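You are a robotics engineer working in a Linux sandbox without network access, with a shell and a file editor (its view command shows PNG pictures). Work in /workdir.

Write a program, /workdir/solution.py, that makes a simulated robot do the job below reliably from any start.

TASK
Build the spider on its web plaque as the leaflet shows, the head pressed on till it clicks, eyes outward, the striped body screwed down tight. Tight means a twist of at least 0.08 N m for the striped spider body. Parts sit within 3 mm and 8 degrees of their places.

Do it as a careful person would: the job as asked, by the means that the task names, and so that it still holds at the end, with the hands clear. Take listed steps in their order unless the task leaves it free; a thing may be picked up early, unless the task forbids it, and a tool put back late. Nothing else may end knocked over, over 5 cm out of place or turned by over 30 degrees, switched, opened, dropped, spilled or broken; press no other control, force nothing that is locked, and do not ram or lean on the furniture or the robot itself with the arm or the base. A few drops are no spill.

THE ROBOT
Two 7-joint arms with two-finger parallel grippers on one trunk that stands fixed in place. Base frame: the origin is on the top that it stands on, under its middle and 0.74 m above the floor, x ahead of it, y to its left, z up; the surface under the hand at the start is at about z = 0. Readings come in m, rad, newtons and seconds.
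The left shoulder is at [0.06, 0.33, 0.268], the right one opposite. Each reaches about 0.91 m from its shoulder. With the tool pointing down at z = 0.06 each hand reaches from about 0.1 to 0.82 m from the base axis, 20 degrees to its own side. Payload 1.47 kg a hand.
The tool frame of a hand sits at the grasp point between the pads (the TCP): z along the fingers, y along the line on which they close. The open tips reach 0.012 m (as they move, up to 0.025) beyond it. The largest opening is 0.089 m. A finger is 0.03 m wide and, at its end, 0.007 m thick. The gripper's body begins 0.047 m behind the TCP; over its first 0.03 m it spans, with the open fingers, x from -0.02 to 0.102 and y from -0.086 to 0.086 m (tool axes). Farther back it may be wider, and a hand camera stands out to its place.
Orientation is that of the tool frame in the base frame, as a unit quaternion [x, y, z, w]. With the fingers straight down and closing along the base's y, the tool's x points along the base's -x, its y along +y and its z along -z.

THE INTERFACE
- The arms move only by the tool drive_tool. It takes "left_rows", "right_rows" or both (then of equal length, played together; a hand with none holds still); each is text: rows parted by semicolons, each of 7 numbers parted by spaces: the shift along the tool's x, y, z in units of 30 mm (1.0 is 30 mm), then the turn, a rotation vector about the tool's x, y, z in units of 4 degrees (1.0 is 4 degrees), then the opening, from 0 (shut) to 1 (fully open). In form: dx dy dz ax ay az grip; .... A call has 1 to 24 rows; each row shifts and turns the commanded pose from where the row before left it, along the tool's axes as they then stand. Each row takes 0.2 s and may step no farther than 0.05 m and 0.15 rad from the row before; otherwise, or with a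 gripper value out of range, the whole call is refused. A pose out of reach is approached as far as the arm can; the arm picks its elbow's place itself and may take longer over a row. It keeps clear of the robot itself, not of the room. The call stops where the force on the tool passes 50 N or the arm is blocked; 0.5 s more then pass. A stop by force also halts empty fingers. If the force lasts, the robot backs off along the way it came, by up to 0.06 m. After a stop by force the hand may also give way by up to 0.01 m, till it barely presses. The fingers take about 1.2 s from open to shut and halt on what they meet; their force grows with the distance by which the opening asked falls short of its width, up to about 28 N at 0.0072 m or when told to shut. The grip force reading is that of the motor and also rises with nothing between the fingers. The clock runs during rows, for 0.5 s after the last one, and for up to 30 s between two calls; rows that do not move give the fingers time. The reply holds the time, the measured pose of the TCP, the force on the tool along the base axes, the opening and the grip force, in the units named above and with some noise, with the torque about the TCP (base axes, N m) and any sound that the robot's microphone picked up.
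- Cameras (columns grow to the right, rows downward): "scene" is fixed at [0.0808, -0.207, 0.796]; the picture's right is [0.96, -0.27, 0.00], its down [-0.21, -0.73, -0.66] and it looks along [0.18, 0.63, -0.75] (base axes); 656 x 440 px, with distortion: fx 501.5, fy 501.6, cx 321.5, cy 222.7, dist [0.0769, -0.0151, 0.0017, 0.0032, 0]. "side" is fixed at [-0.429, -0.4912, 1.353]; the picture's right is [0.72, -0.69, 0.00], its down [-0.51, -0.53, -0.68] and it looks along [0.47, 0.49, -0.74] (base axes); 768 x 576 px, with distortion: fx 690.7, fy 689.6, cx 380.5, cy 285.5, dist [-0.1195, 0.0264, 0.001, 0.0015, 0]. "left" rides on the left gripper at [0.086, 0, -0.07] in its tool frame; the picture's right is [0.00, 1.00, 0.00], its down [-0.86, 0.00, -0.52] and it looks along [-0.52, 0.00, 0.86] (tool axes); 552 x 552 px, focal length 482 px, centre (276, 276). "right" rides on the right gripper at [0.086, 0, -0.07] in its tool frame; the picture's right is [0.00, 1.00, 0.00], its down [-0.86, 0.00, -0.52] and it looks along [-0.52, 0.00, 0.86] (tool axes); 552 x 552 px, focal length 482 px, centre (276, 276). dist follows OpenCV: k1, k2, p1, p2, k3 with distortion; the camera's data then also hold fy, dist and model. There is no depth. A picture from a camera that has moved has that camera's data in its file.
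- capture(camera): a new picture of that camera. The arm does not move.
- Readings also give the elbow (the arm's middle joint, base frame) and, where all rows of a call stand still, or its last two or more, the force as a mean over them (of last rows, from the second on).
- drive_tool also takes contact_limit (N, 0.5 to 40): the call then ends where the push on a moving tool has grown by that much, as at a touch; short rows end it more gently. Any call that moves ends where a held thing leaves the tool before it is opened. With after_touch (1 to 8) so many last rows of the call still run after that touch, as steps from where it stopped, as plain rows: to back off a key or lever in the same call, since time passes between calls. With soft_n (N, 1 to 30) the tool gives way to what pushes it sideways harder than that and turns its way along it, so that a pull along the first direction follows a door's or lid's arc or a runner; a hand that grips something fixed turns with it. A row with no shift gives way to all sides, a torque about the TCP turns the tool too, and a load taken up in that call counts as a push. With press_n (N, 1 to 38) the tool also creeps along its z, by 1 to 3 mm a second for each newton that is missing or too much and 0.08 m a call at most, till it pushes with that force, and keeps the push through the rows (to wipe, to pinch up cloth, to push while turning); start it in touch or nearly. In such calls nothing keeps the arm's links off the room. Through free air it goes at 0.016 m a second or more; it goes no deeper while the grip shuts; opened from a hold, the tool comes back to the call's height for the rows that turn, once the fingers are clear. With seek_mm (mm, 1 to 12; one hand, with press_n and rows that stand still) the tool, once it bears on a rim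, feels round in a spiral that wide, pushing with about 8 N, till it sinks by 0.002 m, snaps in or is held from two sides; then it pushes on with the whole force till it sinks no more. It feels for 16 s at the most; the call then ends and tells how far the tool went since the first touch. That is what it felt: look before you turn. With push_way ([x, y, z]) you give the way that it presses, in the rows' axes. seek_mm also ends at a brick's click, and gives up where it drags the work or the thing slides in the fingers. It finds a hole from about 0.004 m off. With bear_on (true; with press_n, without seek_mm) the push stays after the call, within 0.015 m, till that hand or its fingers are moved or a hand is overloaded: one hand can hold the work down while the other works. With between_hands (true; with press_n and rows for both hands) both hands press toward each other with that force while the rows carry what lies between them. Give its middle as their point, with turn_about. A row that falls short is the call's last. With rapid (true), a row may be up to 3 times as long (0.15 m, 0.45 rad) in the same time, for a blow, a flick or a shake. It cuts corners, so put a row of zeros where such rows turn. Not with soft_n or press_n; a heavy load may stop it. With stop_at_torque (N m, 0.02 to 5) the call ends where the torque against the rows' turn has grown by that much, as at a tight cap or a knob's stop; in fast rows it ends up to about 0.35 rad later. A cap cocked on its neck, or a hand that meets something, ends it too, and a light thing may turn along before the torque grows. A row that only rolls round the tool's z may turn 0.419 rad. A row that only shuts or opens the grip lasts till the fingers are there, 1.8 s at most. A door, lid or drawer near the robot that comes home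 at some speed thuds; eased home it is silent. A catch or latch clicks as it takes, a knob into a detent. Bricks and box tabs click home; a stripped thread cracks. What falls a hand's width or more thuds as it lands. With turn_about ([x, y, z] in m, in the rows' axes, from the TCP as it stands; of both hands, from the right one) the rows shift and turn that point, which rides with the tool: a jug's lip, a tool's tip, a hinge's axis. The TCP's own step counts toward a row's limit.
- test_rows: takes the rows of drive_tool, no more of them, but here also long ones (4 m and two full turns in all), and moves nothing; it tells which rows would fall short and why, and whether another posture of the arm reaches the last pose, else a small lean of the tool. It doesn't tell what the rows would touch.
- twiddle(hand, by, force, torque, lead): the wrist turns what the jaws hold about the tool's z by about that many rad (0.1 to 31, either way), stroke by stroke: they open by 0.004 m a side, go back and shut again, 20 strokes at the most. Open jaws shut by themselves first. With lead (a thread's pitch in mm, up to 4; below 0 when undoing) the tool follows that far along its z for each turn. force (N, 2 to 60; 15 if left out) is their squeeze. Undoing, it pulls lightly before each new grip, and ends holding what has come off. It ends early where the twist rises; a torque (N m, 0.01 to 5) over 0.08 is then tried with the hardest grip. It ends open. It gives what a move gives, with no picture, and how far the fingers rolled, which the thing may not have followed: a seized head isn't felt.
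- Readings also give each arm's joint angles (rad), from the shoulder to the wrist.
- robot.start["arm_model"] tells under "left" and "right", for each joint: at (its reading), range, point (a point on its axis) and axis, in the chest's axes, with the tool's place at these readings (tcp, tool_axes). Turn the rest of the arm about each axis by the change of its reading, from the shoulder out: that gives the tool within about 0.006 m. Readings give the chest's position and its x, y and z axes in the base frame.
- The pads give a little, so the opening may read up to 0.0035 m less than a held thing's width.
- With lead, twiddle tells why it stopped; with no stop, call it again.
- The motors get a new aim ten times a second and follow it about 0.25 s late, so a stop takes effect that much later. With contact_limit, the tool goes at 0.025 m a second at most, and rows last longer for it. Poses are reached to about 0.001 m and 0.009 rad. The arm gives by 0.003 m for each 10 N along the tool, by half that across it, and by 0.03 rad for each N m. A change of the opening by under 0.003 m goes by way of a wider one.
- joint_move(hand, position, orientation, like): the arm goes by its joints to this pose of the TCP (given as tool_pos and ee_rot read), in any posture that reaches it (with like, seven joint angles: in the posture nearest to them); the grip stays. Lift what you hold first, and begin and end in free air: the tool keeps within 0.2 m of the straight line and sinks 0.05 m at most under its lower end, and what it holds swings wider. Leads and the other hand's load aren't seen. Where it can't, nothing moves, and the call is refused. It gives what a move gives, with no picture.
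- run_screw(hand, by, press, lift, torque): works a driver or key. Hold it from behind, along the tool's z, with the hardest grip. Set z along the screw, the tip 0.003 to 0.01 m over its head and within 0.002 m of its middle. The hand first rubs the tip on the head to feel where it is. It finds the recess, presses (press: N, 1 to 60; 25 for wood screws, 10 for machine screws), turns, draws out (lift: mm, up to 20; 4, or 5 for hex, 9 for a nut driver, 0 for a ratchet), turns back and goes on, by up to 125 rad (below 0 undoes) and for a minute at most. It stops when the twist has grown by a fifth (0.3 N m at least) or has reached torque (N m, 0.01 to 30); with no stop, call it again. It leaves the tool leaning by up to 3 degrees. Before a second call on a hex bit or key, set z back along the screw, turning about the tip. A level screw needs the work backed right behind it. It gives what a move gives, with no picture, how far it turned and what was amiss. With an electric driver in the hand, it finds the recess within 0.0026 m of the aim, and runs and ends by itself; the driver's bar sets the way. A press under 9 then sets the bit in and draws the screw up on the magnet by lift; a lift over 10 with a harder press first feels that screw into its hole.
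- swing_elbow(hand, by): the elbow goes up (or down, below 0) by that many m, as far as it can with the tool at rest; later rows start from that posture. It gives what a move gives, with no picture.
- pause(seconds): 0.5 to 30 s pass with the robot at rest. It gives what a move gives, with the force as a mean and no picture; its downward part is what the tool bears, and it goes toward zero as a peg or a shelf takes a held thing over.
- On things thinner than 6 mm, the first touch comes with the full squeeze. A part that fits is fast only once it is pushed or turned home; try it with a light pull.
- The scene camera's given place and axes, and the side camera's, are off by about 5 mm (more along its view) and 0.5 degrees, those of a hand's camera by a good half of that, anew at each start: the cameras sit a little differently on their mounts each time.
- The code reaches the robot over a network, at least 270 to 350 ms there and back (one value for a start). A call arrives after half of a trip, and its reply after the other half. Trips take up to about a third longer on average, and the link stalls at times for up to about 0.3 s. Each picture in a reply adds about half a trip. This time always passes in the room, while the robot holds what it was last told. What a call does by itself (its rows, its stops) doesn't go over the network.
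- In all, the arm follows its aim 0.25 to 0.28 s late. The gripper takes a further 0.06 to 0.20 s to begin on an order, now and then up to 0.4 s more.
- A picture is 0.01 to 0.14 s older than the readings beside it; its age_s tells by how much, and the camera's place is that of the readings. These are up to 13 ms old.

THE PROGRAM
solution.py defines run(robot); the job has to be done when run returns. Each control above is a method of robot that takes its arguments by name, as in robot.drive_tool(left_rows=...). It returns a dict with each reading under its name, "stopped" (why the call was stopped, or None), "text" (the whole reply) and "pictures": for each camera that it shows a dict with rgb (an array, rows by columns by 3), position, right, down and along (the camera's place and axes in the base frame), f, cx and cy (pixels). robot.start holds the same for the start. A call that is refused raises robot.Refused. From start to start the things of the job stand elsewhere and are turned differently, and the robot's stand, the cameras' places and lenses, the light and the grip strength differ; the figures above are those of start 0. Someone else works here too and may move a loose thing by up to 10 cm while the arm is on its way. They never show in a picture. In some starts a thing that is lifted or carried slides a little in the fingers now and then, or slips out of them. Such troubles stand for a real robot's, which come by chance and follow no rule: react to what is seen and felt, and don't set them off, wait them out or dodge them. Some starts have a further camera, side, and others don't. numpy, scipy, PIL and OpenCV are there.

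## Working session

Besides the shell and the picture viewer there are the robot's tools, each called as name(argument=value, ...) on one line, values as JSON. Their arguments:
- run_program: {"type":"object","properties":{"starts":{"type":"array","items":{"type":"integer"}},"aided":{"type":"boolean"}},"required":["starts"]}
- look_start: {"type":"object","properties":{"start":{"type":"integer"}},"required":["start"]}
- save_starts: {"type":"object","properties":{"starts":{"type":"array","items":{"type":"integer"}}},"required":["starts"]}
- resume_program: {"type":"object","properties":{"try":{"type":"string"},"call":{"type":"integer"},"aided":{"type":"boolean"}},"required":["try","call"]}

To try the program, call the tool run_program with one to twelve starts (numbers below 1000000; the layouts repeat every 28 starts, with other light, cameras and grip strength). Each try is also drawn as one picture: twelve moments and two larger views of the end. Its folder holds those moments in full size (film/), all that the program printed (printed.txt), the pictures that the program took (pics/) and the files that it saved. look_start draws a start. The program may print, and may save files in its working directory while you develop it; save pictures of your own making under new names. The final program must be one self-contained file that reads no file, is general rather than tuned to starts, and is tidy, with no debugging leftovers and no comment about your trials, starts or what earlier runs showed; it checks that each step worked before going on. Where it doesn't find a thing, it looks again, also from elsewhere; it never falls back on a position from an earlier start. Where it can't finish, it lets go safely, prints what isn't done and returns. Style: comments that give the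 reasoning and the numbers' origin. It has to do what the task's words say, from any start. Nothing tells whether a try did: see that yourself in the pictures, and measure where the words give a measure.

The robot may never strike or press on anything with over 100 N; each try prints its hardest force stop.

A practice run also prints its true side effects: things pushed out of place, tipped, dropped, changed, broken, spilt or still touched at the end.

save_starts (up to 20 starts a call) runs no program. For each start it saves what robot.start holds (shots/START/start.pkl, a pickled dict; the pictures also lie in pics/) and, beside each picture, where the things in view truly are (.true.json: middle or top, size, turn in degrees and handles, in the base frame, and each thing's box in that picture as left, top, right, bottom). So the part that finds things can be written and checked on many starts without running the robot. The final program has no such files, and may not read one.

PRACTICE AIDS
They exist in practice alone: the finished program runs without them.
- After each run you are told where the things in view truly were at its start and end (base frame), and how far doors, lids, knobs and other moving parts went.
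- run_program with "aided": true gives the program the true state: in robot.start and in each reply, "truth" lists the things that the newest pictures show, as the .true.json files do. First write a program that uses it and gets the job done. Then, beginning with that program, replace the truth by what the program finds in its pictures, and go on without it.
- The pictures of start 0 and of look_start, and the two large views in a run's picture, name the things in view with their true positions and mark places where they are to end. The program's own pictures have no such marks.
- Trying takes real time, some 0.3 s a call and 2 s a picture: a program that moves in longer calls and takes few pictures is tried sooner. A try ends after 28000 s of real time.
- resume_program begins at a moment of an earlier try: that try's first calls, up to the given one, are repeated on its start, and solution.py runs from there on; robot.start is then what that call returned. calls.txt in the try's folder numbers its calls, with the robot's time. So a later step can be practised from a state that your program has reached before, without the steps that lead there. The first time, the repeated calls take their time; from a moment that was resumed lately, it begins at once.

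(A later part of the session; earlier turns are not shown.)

View /workdir/pics/m0.png

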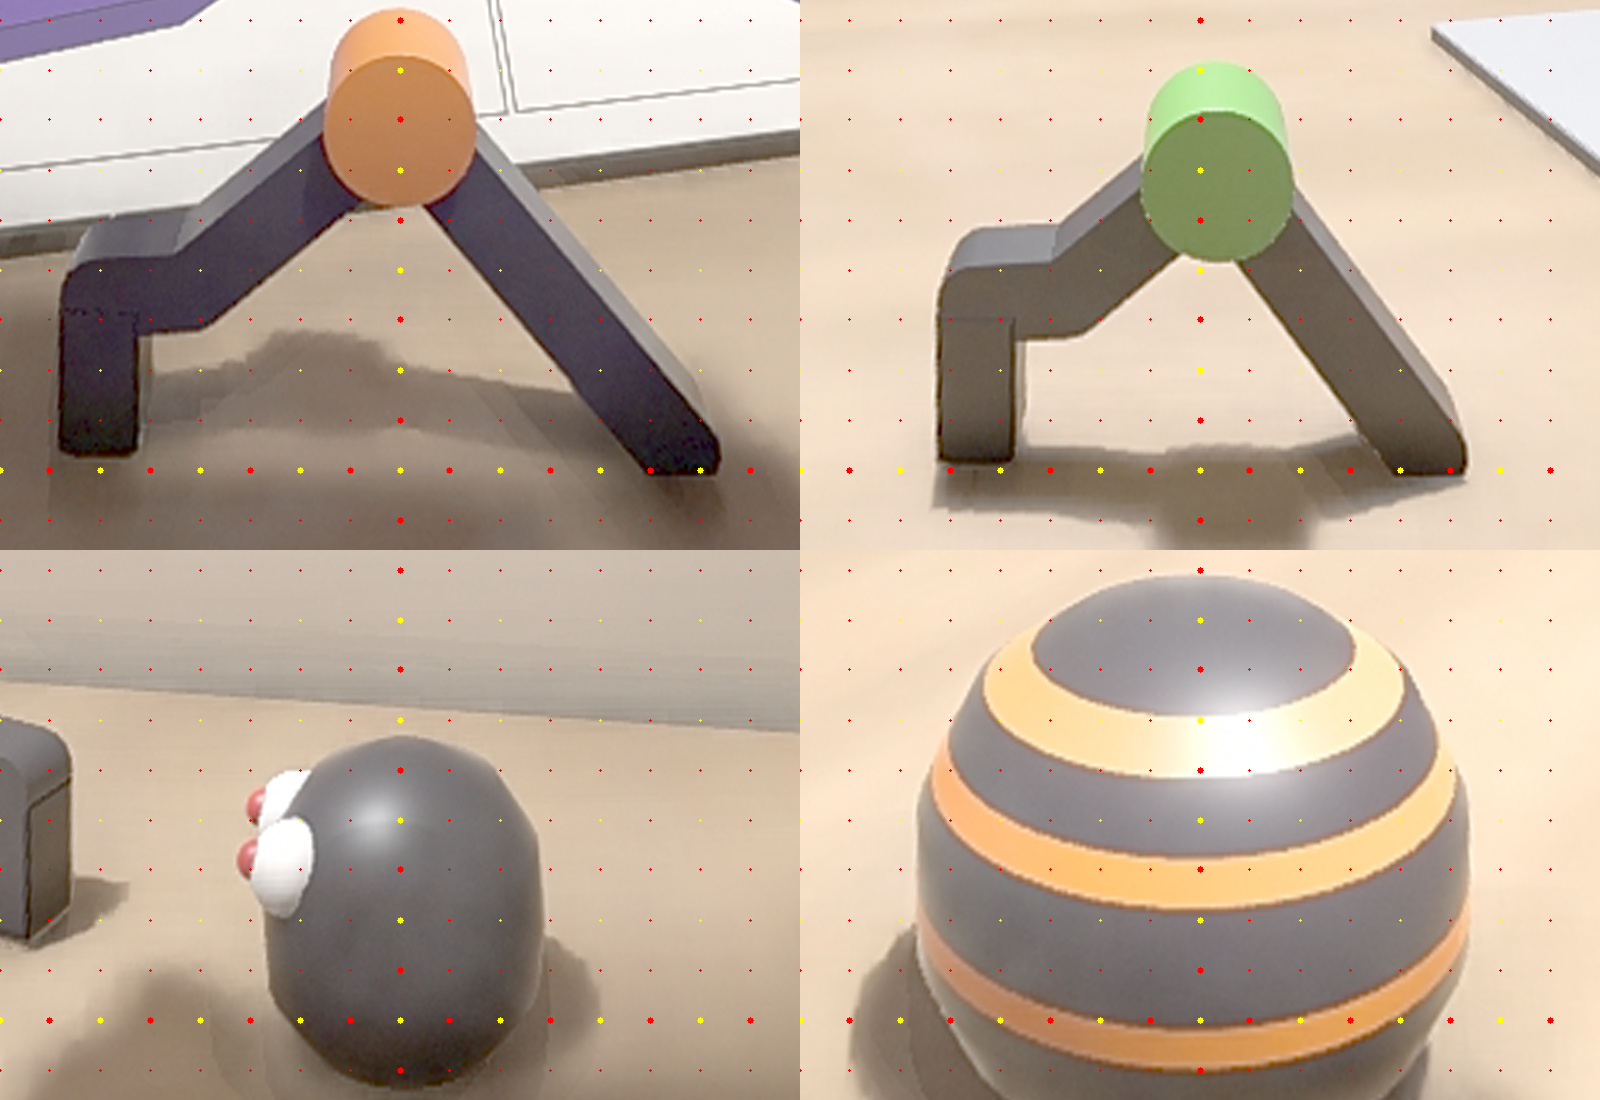

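```bash
cd /workdir && ls && wc -l src/*.py dev/*.py && cat src/00_head.py
```

```text
dev
mont.py
pics
runs
shots
solution.py
src
start0
truths.py
   83 src/00_head.py
  196 src/10_kin.py
  218 src/20_arm.py
  497 dev/S.py
   41 dev/base0.py
    8 dev/build.py
   29 dev/e_geo.py
   26 dev/geo.py
   23 dev/geo1.py
   44 dev/geo2.py
   10 dev/geo3.py
   30 dev/geo4.py
   46 dev/kin0.py
    8 dev/ov.py
   16 dev/ov2.py
   10 dev/t1.py
   16 dev/t2.py
 1301 total
"""Build the toy spider on its web plaque.

All lengths are in metres and all angles in radians unless a name says otherwise.  A pose is a 4 x 4 matrix.
"""
import cv2
import numpy as np
from scipy import ndimage
from scipy.optimize import least_squares
from scipy.spatial.transform import Rotation

MM = 0.001
DEG = np.pi / 180


class Trouble(Exception):
    """A step did not work and could not be put right."""


def unit(v):
    v = np.asarray(v, float)
    return v / np.maximum(np.linalg.norm(v, axis=-1, keepdims=True), 1e-12)


def wrap(angle):
    return (angle + np.pi) % (2 * np.pi) - np.pi


def pose(position=(0, 0, 0), turn=(0, 0, 0)):
    """The pose with this position and this rotation vector."""
    T = np.eye(4)
    T[:3, :3] = Rotation.from_rotvec(turn).as_matrix()
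    T[:3, 3] = position
    return T


def shift(x=0.0, y=0.0, z=0.0):
    return pose((x, y, z))


def spin(x=0.0, y=0.0, z=0.0):
    return pose(turn=(x, y, z))


def inverse(T):
    out = np.eye(4)
    out[:3, :3] = T[:3, :3].T
    out[:3, 3] = -T[:3, :3].T @ T[:3, 3]
    return out


def apply(T, points):
    return np.asarray(points) @ T[:3, :3].T + T[:3, 3]


def turn_of(T):
    return Rotation.from_matrix(T[:3, :3]).as_rotvec()


def gap_between(A, B):
    """Distance and angle between two poses."""
    D = inverse(A) @ B
    return np.linalg.norm(D[:3, 3]), np.linalg.norm(turn_of(D))


def heading(T):
    return np.arctan2(T[1, 0], T[0, 0])


def lean(T):
    """Angle between a pose's z axis and the vertical."""
    return np.arccos(np.clip(T[2, 2], -1, 1))


def upright(x, y, z, yaw):
    return pose((x, y, z), (0, 0, yaw))


# Fingers straight down, the camera on the -x side and looking toward +x.
DOWN = spin(y=np.pi)


def log(*words):
    print(*words)
```

```bash
cd /workdir && cat src/10_kin.py src/20_arm.py
```

```text
# ---------------------------------------------------------------------------------------------------------------
# The arms: kinematics, shape and clearance
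# ---------------------------------------------------------------------------------------------------------------

# robot.start["arm_model"] turned back to zero readings, from the shoulder: the arm then points straight up, and its
# joints turn about z and y by turns.  The left arm is the right one's mirror image, so its z joints count backward.
JOINT_POINTS = np.array([[0, 0, 0], [0, 0, 0], [0, 0, .293], [.0525, 0, .293],
                         [-.025, 0, .6355], [-.025, 0, .6355], [-.101, 0, .7325]])
TOOL_AT_ZERO = pose((-.101, 0, .8824), (0, 0, np.pi))
JOINT_LOW = np.array([-3.054, -2.024, -3.054, -0.052, -3.054, -1.658, -3.054])
JOINT_HIGH = np.array([3.054, 2.059, 3.054, 3.159, 3.054, 3.106, 3.054])
SHOULDER = {"left": np.array([.06, .33, .268]), "right": np.array([.06, -.33, .268])}
SIDE = {"left": 1.0, "right": -1.0}

# The left arm's links at zero readings as capsules (link, end, end, radius), matched to its outline in the fixed
# cameras' pictures to about 10 mm.
LINK_CAPSULES = [
    (0, (0, 0, -.25), (0, 0, -.11), .048), (1, (0, 0, -.07), (0, 0, 0), .048), (1, (0, -.04, 0), (0, -.04, 0), .048),
    (2, (0, -.08, 0), (0, -.08, .10), .047), (2, (0, -.04, .115), (0, 0, .13), .047),
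    (2, (0, 0, .17), (0, 0, .17), .046), (3, (.01, 0, .215), (.0525, -.01, .293), .047),
    (3, (.0525, .04, .293), (.0525, .04, .293), .046), (4, (.0525, .08, .293), (-.02, .075, .39), .044),
    (4, (-.025, .035, .395), (-.025, 0, .40), .044), (4, (-.025, 0, .44), (-.025, 0, .475), .042),
    (5, (-.025, 0, .505), (-.025, 0, .505), .041), (5, (-.025, .04, .54), (-.025, .065, .575), .028),
    (5, (-.025, .065, .605), (-.025, .063, .6355), .033), (6, (-.025, .035, .6355), (-.025, 0, .6355), .04),
    (6, (-.063, 0, .648), (-.063, 0, .648), .042), (6, (-.101, 0, .625), (-.101, 0, .715), .04)]
# The mast between the arms and its foot, in the base frame, from the same pictures.
MAST_CAPSULES = [((0, 0, .02), (0, 0, .05), .052), ((-.07, 0, .095), (.055, 0, .095), .035),
                 ((0, 0, .1), (-.16, 0, .72), .024), ((-.16, -.04, .8), (-.16, .04, .8), .08)]
# The leaflet is an A3 sheet that leans back on a stand: 0.265 high, so its top is 0.134 behind its foot.
LEAFLET_HEIGHT, LEAFLET_SLOPE, LEAFLET_DEPTH = 0.265, 0.134 / 0.265, 0.20


def beads(a, b, radius, spacing=0.9):
    """A capsule as a row of spheres (x, y, z, radius)."""
    count = int(np.ceil(np.linalg.norm(np.subtract(a, b)) / (spacing * radius))) + 1
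    return np.c_[np.linspace(a, b, count), np.full(count, radius)]


def fingertip(gap):
    """How far the tips reach beyond the TCP: 25 mm when nearly shut, 12 mm when open, on the links' arc."""
    return np.interp(gap, [0, .027, .045, .06, .075, .089], [.025, .025, .0238, .0215, .0178, .012])


def hand_spheres(gap):
    """The gripper at this opening as spheres in the tool frame, measured with the other hand's camera."""
    tip = fingertip(gap)
    knuckle_y = np.interp(gap, [0, .027, .089], [.042, .055, .077])
    knuckle_z = np.interp(gap, [0, .027, .089], [-.04, -.046, -.067])
    out = [beads((0, 0, -.17), (0, 0, -.15), .04), beads((.089, 0, -.08), (.089, 0, -.08), .021),
           beads((.066, 0, -.098), (.04, 0, -.115), .012, 2), beads((-.042, 0, -.092), (-.042, 0, -.106), .023)]
    for s in (-1, 1):
        out += [beads((0, s * .016, -.13), (0, s * .016, -.13), .036), beads((0, s * .022, -.1), (0, s * .022, -.1), .033),
                beads((0, s * .028, -.068), (0, s * .028, -.068), .028),
                beads((0, s * knuckle_y, knuckle_z), (0, s * knuckle_y, knuckle_z), .012),
                beads((0, s * (gap / 2 + .008), tip - .044), (0, s * (gap / 2 + .008), tip - .044), .014)]
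        for x in (-.0105, 0, .0105):
            out += [beads((x, s * (gap / 2 + .003), tip - .0045), (x, s * (gap / 2 + .003), tip - .0045), .0048),
                    beads((x * .8, s * (gap / 2 + .006), tip - .015), (x * .8, s * (gap / 2 + .006), tip - .028), .007, 2)]
    return np.vstack(out)


def about(axis, angle):
    """Rotation matrices about z (axis 2) or y (axis 1) for an array of angles."""
    i, j = (0, 1) if axis == 2 else (2, 0)
    R = np.zeros(angle.shape + (3, 3))
    R[..., axis, axis] = 1
    R[..., i, i] = R[..., j, j] = np.cos(angle)
    R[..., j, i] = np.sin(angle)
    R[..., i, j] = -R[..., j, i]
    return R


class Chain:
    """Kinematics of one arm, for many postures at once."""

    def __init__(self, hand):
        self.shoulder = SHOULDER[hand]
        self.signs = np.array([-SIDE[hand], 1] * 3 + [-SIDE[hand]])
        rows = [np.c_[beads(a, b, r), np.full(len(beads(a, b, r)), k)] for k, a, b, r in LINK_CAPSULES]
        self.links = np.vstack(rows) * [1, SIDE[hand], 1, 1, 1]

    def frames(self, q):
        """Rotation and shift of links 0 to 7 away from their places at zero readings."""
        q = np.atleast_2d(q) * self.signs
        R, t = [np.tile(np.eye(3), (len(q), 1, 1))], [np.tile(self.shoulder, (len(q), 1))]
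        for i, point in enumerate(JOINT_POINTS):
            R.append(R[-1] @ about(1 if i % 2 else 2, q[:, i]))
            t.append(t[-1] + (R[-2] - R[-1]) @ point)
        return np.stack(R, 1), np.stack(t, 1)

    def tool(self, q):
        R, t = self.frames(q)
        T = np.eye(4)
        T[:3, :3], T[:3, 3] = R[0, 7], t[0, 7]
        return T @ TOOL_AT_ZERO

    def spheres(self, q, in_hand):
        """Centres, radii and link numbers of the arm's spheres and of those given in the tool frame."""
        R, t = self.frames(q)
        table = np.vstack([self.links, np.c_[apply(TOOL_AT_ZERO, in_hand[:, :3]), in_hand[:, 3], np.full(len(in_hand), 7)]])
        link = table[:, 4].astype(int)
        centres = [table[link == k, :3] @ R[:, k].transpose(0, 2, 1) + t[:, k, None] for k in range(8)]
        return np.concatenate(centres, 1), table[:, 3], link

    def postures(self, T, rolls=None):
        """All postures that reach T, for a list of angles of joint 7.

        Joint 7 fixes the wrist's centre and joint 6's axis.  The wrist's distance from the shoulder gives the elbow's
        bend.  The forearm lies on a cone round that line and is square to joint 6's axis: two ways at most.  The
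        shoulder has two ways to hold each of them.
        """
        rolls = np.arange(-3.0, 3.01, 0.04) if rolls is None else np.atleast_1d(rolls)
        R7 = T[:3, :3] @ TOOL_AT_ZERO[:3, :3].T
        R6 = R7 @ about(2, -rolls * self.signs[6])
        flange = T[:3, 3] + R7 @ (JOINT_POINTS[6] - TOOL_AT_ZERO[:3, 3])
        wrist = flange + R6 @ (JOINT_POINTS[5] - JOINT_POINTS[6]) - self.shoulder
        upper, fore = JOINT_POINTS[3], JOINT_POINTS[4] - JOINT_POINTS[3]
        a, b = np.linalg.norm(upper), np.linalg.norm(fore)
        bend = (np.sum(wrist ** 2, 1) - a * a - b * b) / (2 * a * b)
        q4 = np.arccos(np.clip(bend, -1, 1)) + np.arctan2(upper[0], upper[2]) - np.arctan2(fore[0], fore[2])
        R34 = about(1, q4)
        line = unit(np.einsum("nji,j->ni", R34, upper) + fore)          # shoulder to wrist, in link 4's axes
        u, axis6 = unit(wrist), R6[:, :, 1]
        along = np.sum(axis6 * u, 1)
        e1 = unit(axis6 - along[:, None] * u)
        e2 = np.cross(u, e1)
        c = -line[:, 2] * along / np.maximum(np.abs(line[:, 0]) * np.sqrt(np.maximum(1 - along ** 2, 0)), 1e-9)
        valid = (np.abs(bend) <= 1) & (np.abs(c) <= 1)
        out = []
        for way in (-1, 1):
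            side = c[:, None] * e1 + way * np.sqrt(np.maximum(1 - c * c, 0))[:, None] * e2
            z4 = line[:, 2:] * u + np.abs(line[:, :1]) * side
            x4 = unit((u - line[:, 2:] * z4) * np.sign(line[:, :1]))
            R4 = np.stack([x4, np.cross(z4, x4), z4], 2)
            W, S = R4.transpose(0, 2, 1) @ R6, R4 @ R34.transpose(0, 2, 1)
            q5, q6 = np.arctan2(-W[:, 0, 1], W[:, 1, 1]), np.arctan2(-W[:, 2, 0], W[:, 2, 2])
            for s in (-1, 1):
                q = np.c_[np.arctan2(s * S[:, 1, 2], s * S[:, 0, 2]), s * np.arccos(np.clip(S[:, 2, 2], -1, 1)),
                          np.arctan2(s * S[:, 2, 1], -s * S[:, 2, 0]), q4, q5, q6, rolls * self.signs[6]]
                out.append((q * self.signs)[valid])
        q = np.vstack(out)
        return q[joint_room(q) > 0]

    def follow(self, q, T, steps=4):
        """The postures on the way from q to the pose T by least joint motion, as the robot's own rows go."""
        q, way = np.array(q, float), []
        start = self.tool(q)
        D = inverse(start) @ T
        for k in range(1, steps + 1):
            aim = start @ pose(D[:3, 3] * k / steps, turn_of(D) * k / steps)
            for _ in range(3):
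                R, t = self.frames(q)
                now = self.tool(q)
                axes = np.array([R[0, i][:, 1 if i % 2 else 2] for i in range(7)]) * self.signs[:, None]
                points = np.einsum("nij,nj->ni", R[0, :7], JOINT_POINTS) + t[0, :7]
                J = np.c_[np.cross(axes, now[:3, 3] - points), 0.3 * axes].T
                error = np.r_[aim[:3, 3] - now[:3, 3], 0.3 * turn_of(aim @ inverse(now))]
                q = q + J.T @ np.linalg.solve(J @ J.T + 1e-5 * np.eye(6), error)
            way.append(q)
        return np.array(way) if gap_between(self.tool(q), T)[0] < MM else None


def joint_room(q):
    """How far each posture's tightest joint is from its end."""
    q = np.atleast_2d(q)
    return np.minimum(q - JOINT_LOW, JOINT_HIGH - q).min(1)


def nearest(centres, radii, others, other_radii):
    """Least distance between two sets of spheres, for each posture."""
    square = (np.sum(centres ** 2, -1)[..., None] + np.sum(others ** 2, -1)[..., None, :]
              - 2 * centres @ np.swapaxes(others, -1, -2))
    return (np.sqrt(np.maximum(square, 0)) - radii[:, None] - np.asarray(other_radii)).min((1, 2))


class Room:
    """What an arm has to keep clear of.  The numbers start out cautious and are replaced by what is seen."""

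    def __init__(self):
        self.wall = np.inf            # y of the wall at the table's left end
        self.front = 0.70             # x of the wall behind the leaflets
        self.leaflets = []            # (x of the foot, least y, greatest y)
        self.things = np.zeros((0, 4))
        self.mast = np.vstack([beads(a, b, r) for a, b, r in MAST_CAPSULES])

    def distance(self, centres, radii, floor=0.0):
        """Least distance of the spheres from the walls, the leaflets and a level floor, for each posture."""
        x, y, z = centres[..., 0], centres[..., 1], centres[..., 2]
        d = np.minimum(np.minimum(self.wall - y, self.front - x), z - floor)
        for foot, low, high in self.leaflets:
            ahead = np.maximum((foot + LEAFLET_SLOPE * z - x) / np.hypot(1, LEAFLET_SLOPE), z - LEAFLET_HEIGHT)
            beside = np.maximum(low - y, y - high)
            d = np.minimum(d, np.where((ahead > 0) & (beside > 0), np.hypot(ahead, beside), np.maximum(ahead, beside)))
        return (d - radii).min(-1)


# ---------------------------------------------------------------------------------------------------------------
# Moving an arm
# ---------------------------------------------------------------------------------------------------------------

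FULL_GAP = 0.089
ROW_SHIFT, ROW_TURN = 0.03, 4 * DEG
# The hand camera as given: it looks 31 degrees off the fingers.  Its x is the picture's right, its z the view.
CAMERA_MOUNT = shift(0.086, 0, -0.07) @ spin(y=-np.arctan2(0.517, 0.856)) @ spin(z=np.pi / 2)


class Arm:
    """One arm: plans its way round the room by joint moves, and makes short straight moves by rows."""

    def __init__(self, robot, hand, room):
        self.robot, self.hand, self.room = robot, hand, room
        self.chain = Chain(hand)
        self.other = None                 # the other Arm
        self.reading = robot.start
        self.aim = self.tool              # rows go on from the commanded pose, which may be some mm off the measured
        self.opening = 1.0
        self.load = np.zeros((0, 4))      # what it holds, as spheres in the tool frame
        self.random = np.random.default_rng(0)

    def read(self, name):
        return self.reading[f"{self.hand}_{name}"]

    @property
    def q(self):
        return np.array(self.read("joint angles"))

    @property
    def tool(self):
        return pose(self.read("tool_pos"), Rotation.from_quat(self.read("ee_rot")).as_rotvec())

    @property
    def gap(self):
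        return self.read("finger_gap")

    @property
    def force(self):
        return np.array(self.read("force"))

    def slack(self, q, gap=None, margin=10 * MM, things=None, load=None, floor=0.0):
        """For each posture, how much clearance is left over; below zero it comes too near to something.

        The hand needs `margin`.  The links need 15 mm from the room, as their shapes are only known to about 10 mm.
        """
        q = np.atleast_2d(q)
        if len(q) > 300:
            return np.concatenate([self.slack(q[i:i + 300], gap, margin, things, load, floor)
                                   for i in range(0, len(q), 300)])
        things = self.room.things if things is None else things
        in_hand = np.vstack([hand_spheres(self.gap if gap is None else gap), self.load if load is None else load])
        centres, radii, link = self.chain.spheres(q, in_hand)

        def of(*links):
            chosen = np.isin(link, links)
            return centres[:, chosen], radii[chosen]

        theirs, their_radii, _ = self.other.chain.spheres(self.other.q, hand_spheres(self.other.gap))
        robot = np.vstack([self.room.mast, np.c_[theirs[0], their_radii]])
        left = [self.room.distance(*of(7), floor) - margin, self.room.distance(*of(6), 0.07) - max(margin, 8 * MM),
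                self.room.distance(*of(2, 3, 4, 5), 0.07) - 15 * MM,
                nearest(*of(2, 3, 4, 5, 6, 7), robot[:, :3], robot[:, 3]) - 15 * MM,
                nearest(*of(4, 5, 6, 7), *of(0, 1)) - 12 * MM, nearest(*of(5, 6, 7), *of(2)) - 12 * MM,
                nearest(*of(7), *of(3, 4)) - 12 * MM, 0.3 * (joint_room(q) - 0.03)]
        if len(things):
            left.append(nearest(*of(7), things[:, :3], things[:, 3]) - margin)
        return np.min(left, 0)

    def _clear(self, a, b, ends, **how):
        """Whether the straight way in joint space is clear.  Near the way's two ends the hand may be closer to things."""
        way = np.linspace(a, b, int(np.abs(b - a).max() / 0.025) + 2)
        need = np.zeros(len(way))
        for end, spare in ends:
            need = np.minimum(need, spare + 0.03 * np.abs(way - end).max(1))
        coarse = slice(None, None, 6)
        return np.all(self.slack(way[coarse], **how) >= need[coarse]) and np.all(self.slack(way, **how) >= need)

    def route(self, goal, **how):
        """Postures to pass on the way to the goal (two trees grown toward each other), or None."""
        start = self.q
        ends = [(q, min(self.slack(q, **how)[0], 0) - MM) for q in (start, goal)]
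        if self._clear(start, goal, ends, **how):
            return [goal]
        trees = [[[start]], [[goal]]]
        for attempt in range(500):
            here, there = trees[attempt % 2], trees[1 - attempt % 2]
            spread = 0.25 + attempt / 200
            sample = start + (goal - start) * self.random.random() + self.random.normal(0, spread, 7)
            if attempt < 8:               # rising from either end is the likeliest way out
                raised = self.chain.follow(here[0][0], shift(z=0.05 + 0.02 * attempt) @ self.chain.tool(here[0][0]))
                sample = sample if raised is None else raised[-1]
            branch = min(here, key=lambda b: np.linalg.norm(b[-1] - sample))
            step = sample - branch[-1]
            new = branch[-1] + step * min(1, 0.9 / np.linalg.norm(step))
            if self.slack(new, **how)[0] < 0 or not self._clear(branch[-1], new, ends, **how):
                continue
            here.append(branch + [new])
            for twig in sorted(there, key=lambda b: np.linalg.norm(b[-1] - new))[:2]:
                if self._clear(new, twig[-1], ends, **how):
                    way = here[-1] + twig[::-1]
                    return self._shortened(way if attempt % 2 == 0 else way[::-1], ends, **how)
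        return None

    def _shortened(self, way, ends, **how):
        out, i = [], 0
        while i < len(way) - 1:
            i = next(j for j in range(len(way) - 1, i, -1) if j == i + 1 or self._clear(way[i], way[j], ends, **how))
            out.append(way[i])
        return out

    def _pieces(self, a, b):
        """Cut a stretch up till joint_move takes it: the tool may stray 0.2 m from the line and sink 0.05 m."""
        at = np.array([self.chain.tool(q)[:3, 3] for q in np.linspace(a, b, 9)])
        stray = np.linalg.norm(at - np.linspace(at[0], at[-1], 9), axis=1).max()
        if stray < 0.12 and at[:, 2].min() > min(at[0, 2], at[-1, 2]) - 0.03:
            return [b]
        return self._pieces(a, (a + b) / 2) + self._pieces((a + b) / 2, b)

    def travel(self, goal, floor=0.012):
        """Go to a posture by joint moves.  False if there is no clear way or the robot refuses it."""
        way = self.route(goal, margin=15 * MM, floor=floor)
        if way is None:
            return False
        for a, b in zip([self.q] + way, way):
            for q in self._pieces(a, b):
                T = self.chain.tool(q)
                try:
                    self._note(self.robot.joint_move(hand=self.hand, position=T[:3, 3].tolist(), like=q.tolist(),
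                                                     orientation=Rotation.from_matrix(T[:3, :3]).as_quat().tolist()), T)
                except self.robot.Refused as refusal:
                    log("refused", refusal, q.round(2), self.slack(q))
                    return False
                if self.reading["stopped"] or gap_between(self.tool, T)[0] > 0.01:
                    log("travel stopped", self.reading["stopped"], gap_between(self.tool, T))
                    return False
                if np.abs(self.q - q).max() > 0.1:
                    log("other posture", self.q, q.round(2))
        return True

    def effort(self, q):
        """Cost of going to each posture: far, cramped and low-elbowed ones cost more."""
        q = np.atleast_2d(q)
        travel = np.linalg.norm((q - self.q) * [1, 1, .7, 1, .7, .7, .25], axis=1)
        return travel + 4 * np.maximum(0.3 - joint_room(q), 0) + 0.5 * np.abs(q[:, 4]) + 0.3 * np.abs(q[:, 2])

    def options(self, T, count=3, **how):
        """The best few clear postures at T, unlike each other, with their costs."""
        q = self.chain.postures(T)
        if not len(q):
            return []
        slack = self.slack(q, **how)
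        cost = self.effort(q) + 60 * np.maximum(0.015 - slack, 0)
        out = []
        for i in np.argsort(cost):
            if slack[i] >= 0 and len(out) < count and all(np.abs(q[i] - other).max() > 0.4 for _, other in out):
                out.append((cost[i], q[i]))
        return out

    def go(self, poses, floor=0.012):
        """Go to whichever of these poses is easiest; each comes with a cost of its own.  Returns it, or None."""
        found = [(cost + extra, q, T) for extra, T in poses for cost, q in self.options(T, floor=floor)]
        for _, q, T in sorted(found, key=lambda f: f[0])[:5]:
            if self.travel(q, floor):
                return T
        return None

    def _note(self, reply, aim=None):
        self.reading = reply
        self.aim = self.tool if aim is None or reply["stopped"] else aim
        return reply

    def rows(self, T, step=0.03, turn=0.12):
        D = inverse(self.aim) @ T
        count = int(max(np.linalg.norm(D[:3, 3]) / step, np.linalg.norm(turn_of(D)) / turn, 0.01) - 1e-6) + 1
        count = min(count, 22)
        part = turn_of(D) / count
        return [np.r_[spin(*(part * k))[:3, :3].T @ D[:3, 3] / count / ROW_SHIFT, part / ROW_TURN, self.opening]
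                for k in range(count)]

    def _text(self, rows):
        return {f"{self.hand}_rows": "; ".join(" ".join(f"{v:.5f}" for v in row) for row in rows)}

    def drive(self, rows, aim=None, **how):
        return self._note(self.robot.drive_tool(**self._text(rows), **how), aim)

    def still(self, count=1):
        return [np.r_[np.zeros(6), self.opening]] * count

    def move(self, T, step=0.03, **how):
        """Straight to T.  True if nothing stopped it."""
        return not self.drive(self.rows(T, step), T, **how)["stopped"]

    def reaches(self, T):
        return "fall short" not in self.robot.test_rows(**self._text(self.rows(T)))["text"]

    def settle(self, T, within=0.35 * MM, tries=5):
        """Bring the measured pose onto T.  The joints move in steps of 0.1 degrees, so it can take a few nudges."""
        for attempt in range(tries):
            error = T @ inverse(self.tool)
            miss = T[:3, 3] - self.tool[:3, 3]
            if np.linalg.norm(miss * [1, 1, 0.4]) < within and np.linalg.norm(turn_of(error)) < 0.5 * DEG:
                return True
            gain = 1.0 if attempt == 0 else 0.7
            aim = spin(*(gain * turn_of(error))) @ self.aim
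            aim[:3, 3] = self.aim[:3, 3] + gain * miss
            self.move(aim)
        return False

    def grip(self, gap):
        self.opening = float(np.clip(gap / FULL_GAP, 0, 1))
        return self.drive(self.still(), self.aim)

    def rest(self, seconds=0.5):
        return self._note(self.robot.pause(seconds=seconds), self.aim)
```

```bash
cd /workdir && cat dev/e_geo.py dev/geo.py dev/build.py truths.py mont.py; cat shots/0/pics/000_left.true.json | head -c 3500
```

```text
import pickle
def look_pose(target,dist,yaw,tilt):
    """camera looks at target from dist, `tilt` off the vertical, toward heading yaw"""
    C=shift(*target)@spin(z=yaw)@spin(y=-tilt)@DOWN@spin(z=np.pi/2)@shift(z=-dist)
    return C@inverse(CAMERA_MOUNT)
def setup(robot,wall,leaf):
    room=Room(); room.wall=wall; room.leaflets=[(leaf,-1,1)]
    L,R=Arm(robot,'left',room),Arm(robot,'right',room); L.other,R.other=R,L
    return room,L,R
def run(robot):
    np.set_printoptions(precision=4,suppress=True,linewidth=160)
    room,L,R=setup(robot,0.645,0.52)
    room.things=np.array([t['centre']+[.035] for t in robot.start['truth'] if 'spider l' in t['name'] and 'leaf' not in t['name'] or 'body' in t['name'] or 'head' in t['name'] or 'plaque' in t['name']]+[[.131,.432,.021,.035]])
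    print(R.go([(0,shift(.3,-.33,.33)@DOWN)]) is not None)
    data=[]
    def shot(tag,target,dist,yaw,tilt):
        T=L.go([(abs(d)/20,look_pose(target,dist,(yaw+d)*DEG,tilt*DEG)) for d in (0,-15,15)])
        if T is None: print('no',tag,yaw,tilt); return
        L.rest()
        p=robot.capture(camera='left')['pictures']['left']; data.append((tag,{k:v for k,v in L.reading.items() if k!='pictures'},p))
        print(tag,yaw,tilt,L.q,gap_between(L.tool,T),L.reading['time'])
    P=[.353,.33,.012]
    for yaw,tilt,d in [(0,0,.2),(0,31,.2),(-60,31,.19),(-90,0,.2),(-120,45,.19),(-180,31,.2),(-180,5,.2),(-240,45,.19),(-270,31,.2),(-270,0,.26),(-300,50,.19),(-90,65,.19)]: shot('plaque',P,d,yaw,tilt)
    for tag,P,y0 in [('long',[.482,.324,.021],-105),('short',[.356,.052,.019],77)]:
        for yaw,tilt in [(90,0),(90,35),(90,62),(45,45),(135,45),(0,31),(180,31),(0,55),(180,55),(-90,40)]: shot(tag,P,.155,y0+yaw,tilt)
    for yaw,tilt in [(0,0),(0,31),(0,60),(60,60),(100,62),(100,31),(150,45)]: shot('head',[.458,.562,.014],.155,yaw,tilt)
    for yaw,tilt in [(0,0),(0,31),(-60,62),(-110,62),(-110,31),(40,55)]: shot('body',[.459,.098,.021],.17,yaw,tilt)
    pickle.dump(data,open('data.pkl','wb'))
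import sys;sys.path[:0]=['.','dev']
from S import *; import pickle,time
from mont import *
np.set_printoptions(precision=2,suppress=True,linewidth=150)
D=pickle.load(open('runs/007_start0/data.pkl','rb'))
def camT(p):
    T=np.eye(4);T[:3,:3]=Rotation.from_matrix(np.c_[p['right'],p['down'],p['along']]).as_matrix();T[:3,3]=p['position'];return T
def toolT(d,h='left'): return pose(d[h+'_tool_pos'],Rotation.from_quat(d[h+'_ee_rot']).as_rotvec())
def proj(C,P,f=482):
    x=apply(inverse(C),P);return x[...,:2]/x[...,2:]*f+275.5
def samp(img,uv):
    return ndimage.map_coordinates(img,[uv[...,1],uv[...,0]],order=1,mode='nearest')
def rect(img,C,T,half,res,axes=(0,1)):
    g=np.arange(-half,half,res)+res/2;P=np.zeros((len(g),len(g),3));P[...,axes[0]]=g[None];P[...,axes[1]]=g[::-1,None]
    uv=proj(C,apply(T,P)).astype(np.float32);return cv2.remap(img,uv[...,0],uv[...,1],cv2.INTER_CUBIC)
import os
X7=pickle.load(open('dev/cal7cam.pkl','rb'))
def Cof(i): return camT(D[i][2])@pose(X7[4:7],X7[7:10])
def img(i,g=.6): return (255*(D[i][2]['rgb'][...,::-1]/255.)**g).astype(np.uint8)
def grid(im,half,res,step=.005,off=(0,0)):
    im=im.copy();n=im.shape[0]
    for k in range(-30,31):
        for j in range(-30,31):
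            u=int(round((k*step-off[0]+half)/res-.5));v=int(round((half-(j*step-off[1]))/res-.5))
            if 0<=u<n and 0<=v<n: cv2.circle(im,(u,v),3 if k==0 or j==0 else 1,(0,255,255) if k%2==0 and j%2==0 else (0,0,255),-1)
    return im
import sys,glob
def build(extra=(),out='solution.py',upto='99'):
    fs=[f for f in sorted(glob.glob('/workdir/src/*.py')) if f.split('/')[-1][:2]<=upto]
    open(out,'w').write(''.join(open(f).read() for f in fs+list(extra)))
if __name__=='__main__':
    a=sys.argv[1:]; upto='99'
    if a and a[0].isdigit(): upto=a.pop(0)
    build(a,'/workdir/solution.py',upto); build([],'/workdir/dev/S.py')
import json,glob,pickle,sys
def truth(s):
    seen={}
    for f in sorted(glob.glob(f'shots/{s}/pics/*.true.json')):
        for t in json.load(open(f))['things']:
            seen[(t['name'],tuple(t['centre']))]=t
    return list(seen.values())
if __name__=='__main__':
  for s in range(28):
    d=pickle.load(open(f'shots/{s}/start.pkl','rb'))
    print('== ',s,list(d['pictures']),d['left_tool_pos'],d['right_tool_pos'],d['pictures']['scene']['position'])
    for t in sorted(truth(s),key=lambda t:t['name']):
        if 'spider' in t['name'] or 'holder' in t['name'] or 'plaque' in t['name']:
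            print('   ',t['name'],t['centre'],t['size'] if s<2 else '',t['yaw'],t['tilt'],t['foot_top_z'],{k:v for k,v in t.items() if k not in('name','centre','size','yaw','tilt','foot_top_z','box')} or '')
import sys,cv2,numpy as np
def mont(files,cols,size=None,out='m.png',labels=None):
    ims=[cv2.imread(f) if isinstance(f,str) else f for f in files]
    if size is None: size=(ims[0].shape[1],ims[0].shape[0])
    ims=[cv2.resize(i,size,interpolation=cv2.INTER_AREA if i.shape[1]>size[0] else cv2.INTER_CUBIC) for i in ims]
    if labels:
        for i,l in zip(ims,labels): cv2.putText(i,str(l),(4,16),0,0.55,(0,255,255),1,cv2.LINE_AA)
    while len(ims)%cols: ims.append(np.zeros_like(ims[0]))
    cv2.imwrite(out,np.vstack([np.hstack(ims[i:i+cols]) for i in range(0,len(ims),cols)]))
{"time_s": 0.0, "things": [{"name": "web plaque", "centre": [0.353, 0.33, 0.02], "size": [0.182, 0.182, 0.04], "yaw": -86.0, "tilt": 0, "foot_top_z": [0.0, 0.04], "box": [0, 0, 157, 183]}, {"name": "long spider leg", "centre": [0.482, 0.324, 0.021], "size": [0.066, 0.013, 0.042], "yaw": -105.0, "tilt": 0, "foot_top_z": [0.0, 0.043], "box": [0, 212, 90, 263]}, {"name": "long spider leg", "centre": [0.386, 0.577, 0.021], "size": [0.066, 0.013, 0.042], "yaw": 167.0, "tilt": 0, "foot_top_z": [0.0, 0.043], "box": [380, 36, 433, 151]}, {"name": "long spider leg", "centre": [0.295, 0.582, 0.021], "size": [0.066, 0.013, 0.042], "yaw": -111.0, "tilt": 0, "foot_top_z": [0.0, 0.043]}, {"name": "short spider leg", "centre": [0.356, 0.052, 0.019], "size": [0.053, 0.013, 0.038], "yaw": 77.0, "tilt": 0, "foot_top_z": [0.0, 0.038]}, {"name": "short spider leg", "centre": [0.216, 0.235, 0.019], "size": [0.053, 0.013, 0.038], "yaw": 92.0, "tilt": 0, "foot_top_z": [0.0, 0.038]}, {"name": "short spider leg", "centre":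 [0.174, 0.352, 0.019], "size": [0.053, 0.013, 0.038], "yaw": -37.0, "tilt": 0, "foot_top_z": [0.0, 0.038]}, {"name": "short spider leg", "centre": [0.363, 0.158, 0.023], "size": [0.053, 0.013, 0.038], "yaw": 113.0, "tilt": 0, "foot_top_z": [0.004, 0.041]}, {"name": "spider head", "centre": [0.458, 0.562, 0.014], "size": [0.028, 0.028, 0.027], "yaw": -79.0, "tilt": 0, "foot_top_z": [0.0, 0.027], "box": [349, 184, 391, 227]}, {"name": "striped spider body", "centre": [0.459, 0.098, 0.021], "size": [0.054, 0.054, 0.042], "yaw": 93.0, "tilt": 0, "foot_top_z": [0.0, 0.042]}, {"name": "long leg holder", "centre": [0.29, 0.484, 0.007], "size": [0.082, 0.14, 0.014], "yaw": 90.0, "tilt": 0, "foot_top_z": [0.0, 0.014], "box": [185, 0, 326, 49]}, {"name": "spider leaflet", "centre": [0.621, 0.343, 0.133], "size": [0.42, 0.193, 0.265], "yaw": -90.0, "tilt": 0, "foot_top_z": [0.0, 0.265], "box": [0, 279, 370, 552]}, {"name": "flat skeleton foot", "centre": [0.41, -0.07, 0.006], "size": [0.02, 0.028, 0.011], "yaw": -93.0, "tilt": 0, "foot_top_z": [0.0, 0.011]}, {"name": "shin bone", "centre": [0.33, -0.07, 0.006], "size": [0.019, 0.042, 0.011], "yaw": -76.0, "tilt": 0, "foot_top_z": [0.0, 0.011]}, {"name": "short leg holder", "centre": [0.32, 0.165, 0.007], "size": [0.082, 0.14, 0.014], "yaw": -90.0, "tilt": 0, "foot_top_z": [0.0, 0.014]}, {"name": "upper arm bone", "centre": [0.41, -0.125, 0.006], "size": [0.019, 0.037, 0.011], "yaw": -97.0, "tilt": 0, "foot_top_z": [0.0, 0.011]}]}
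```

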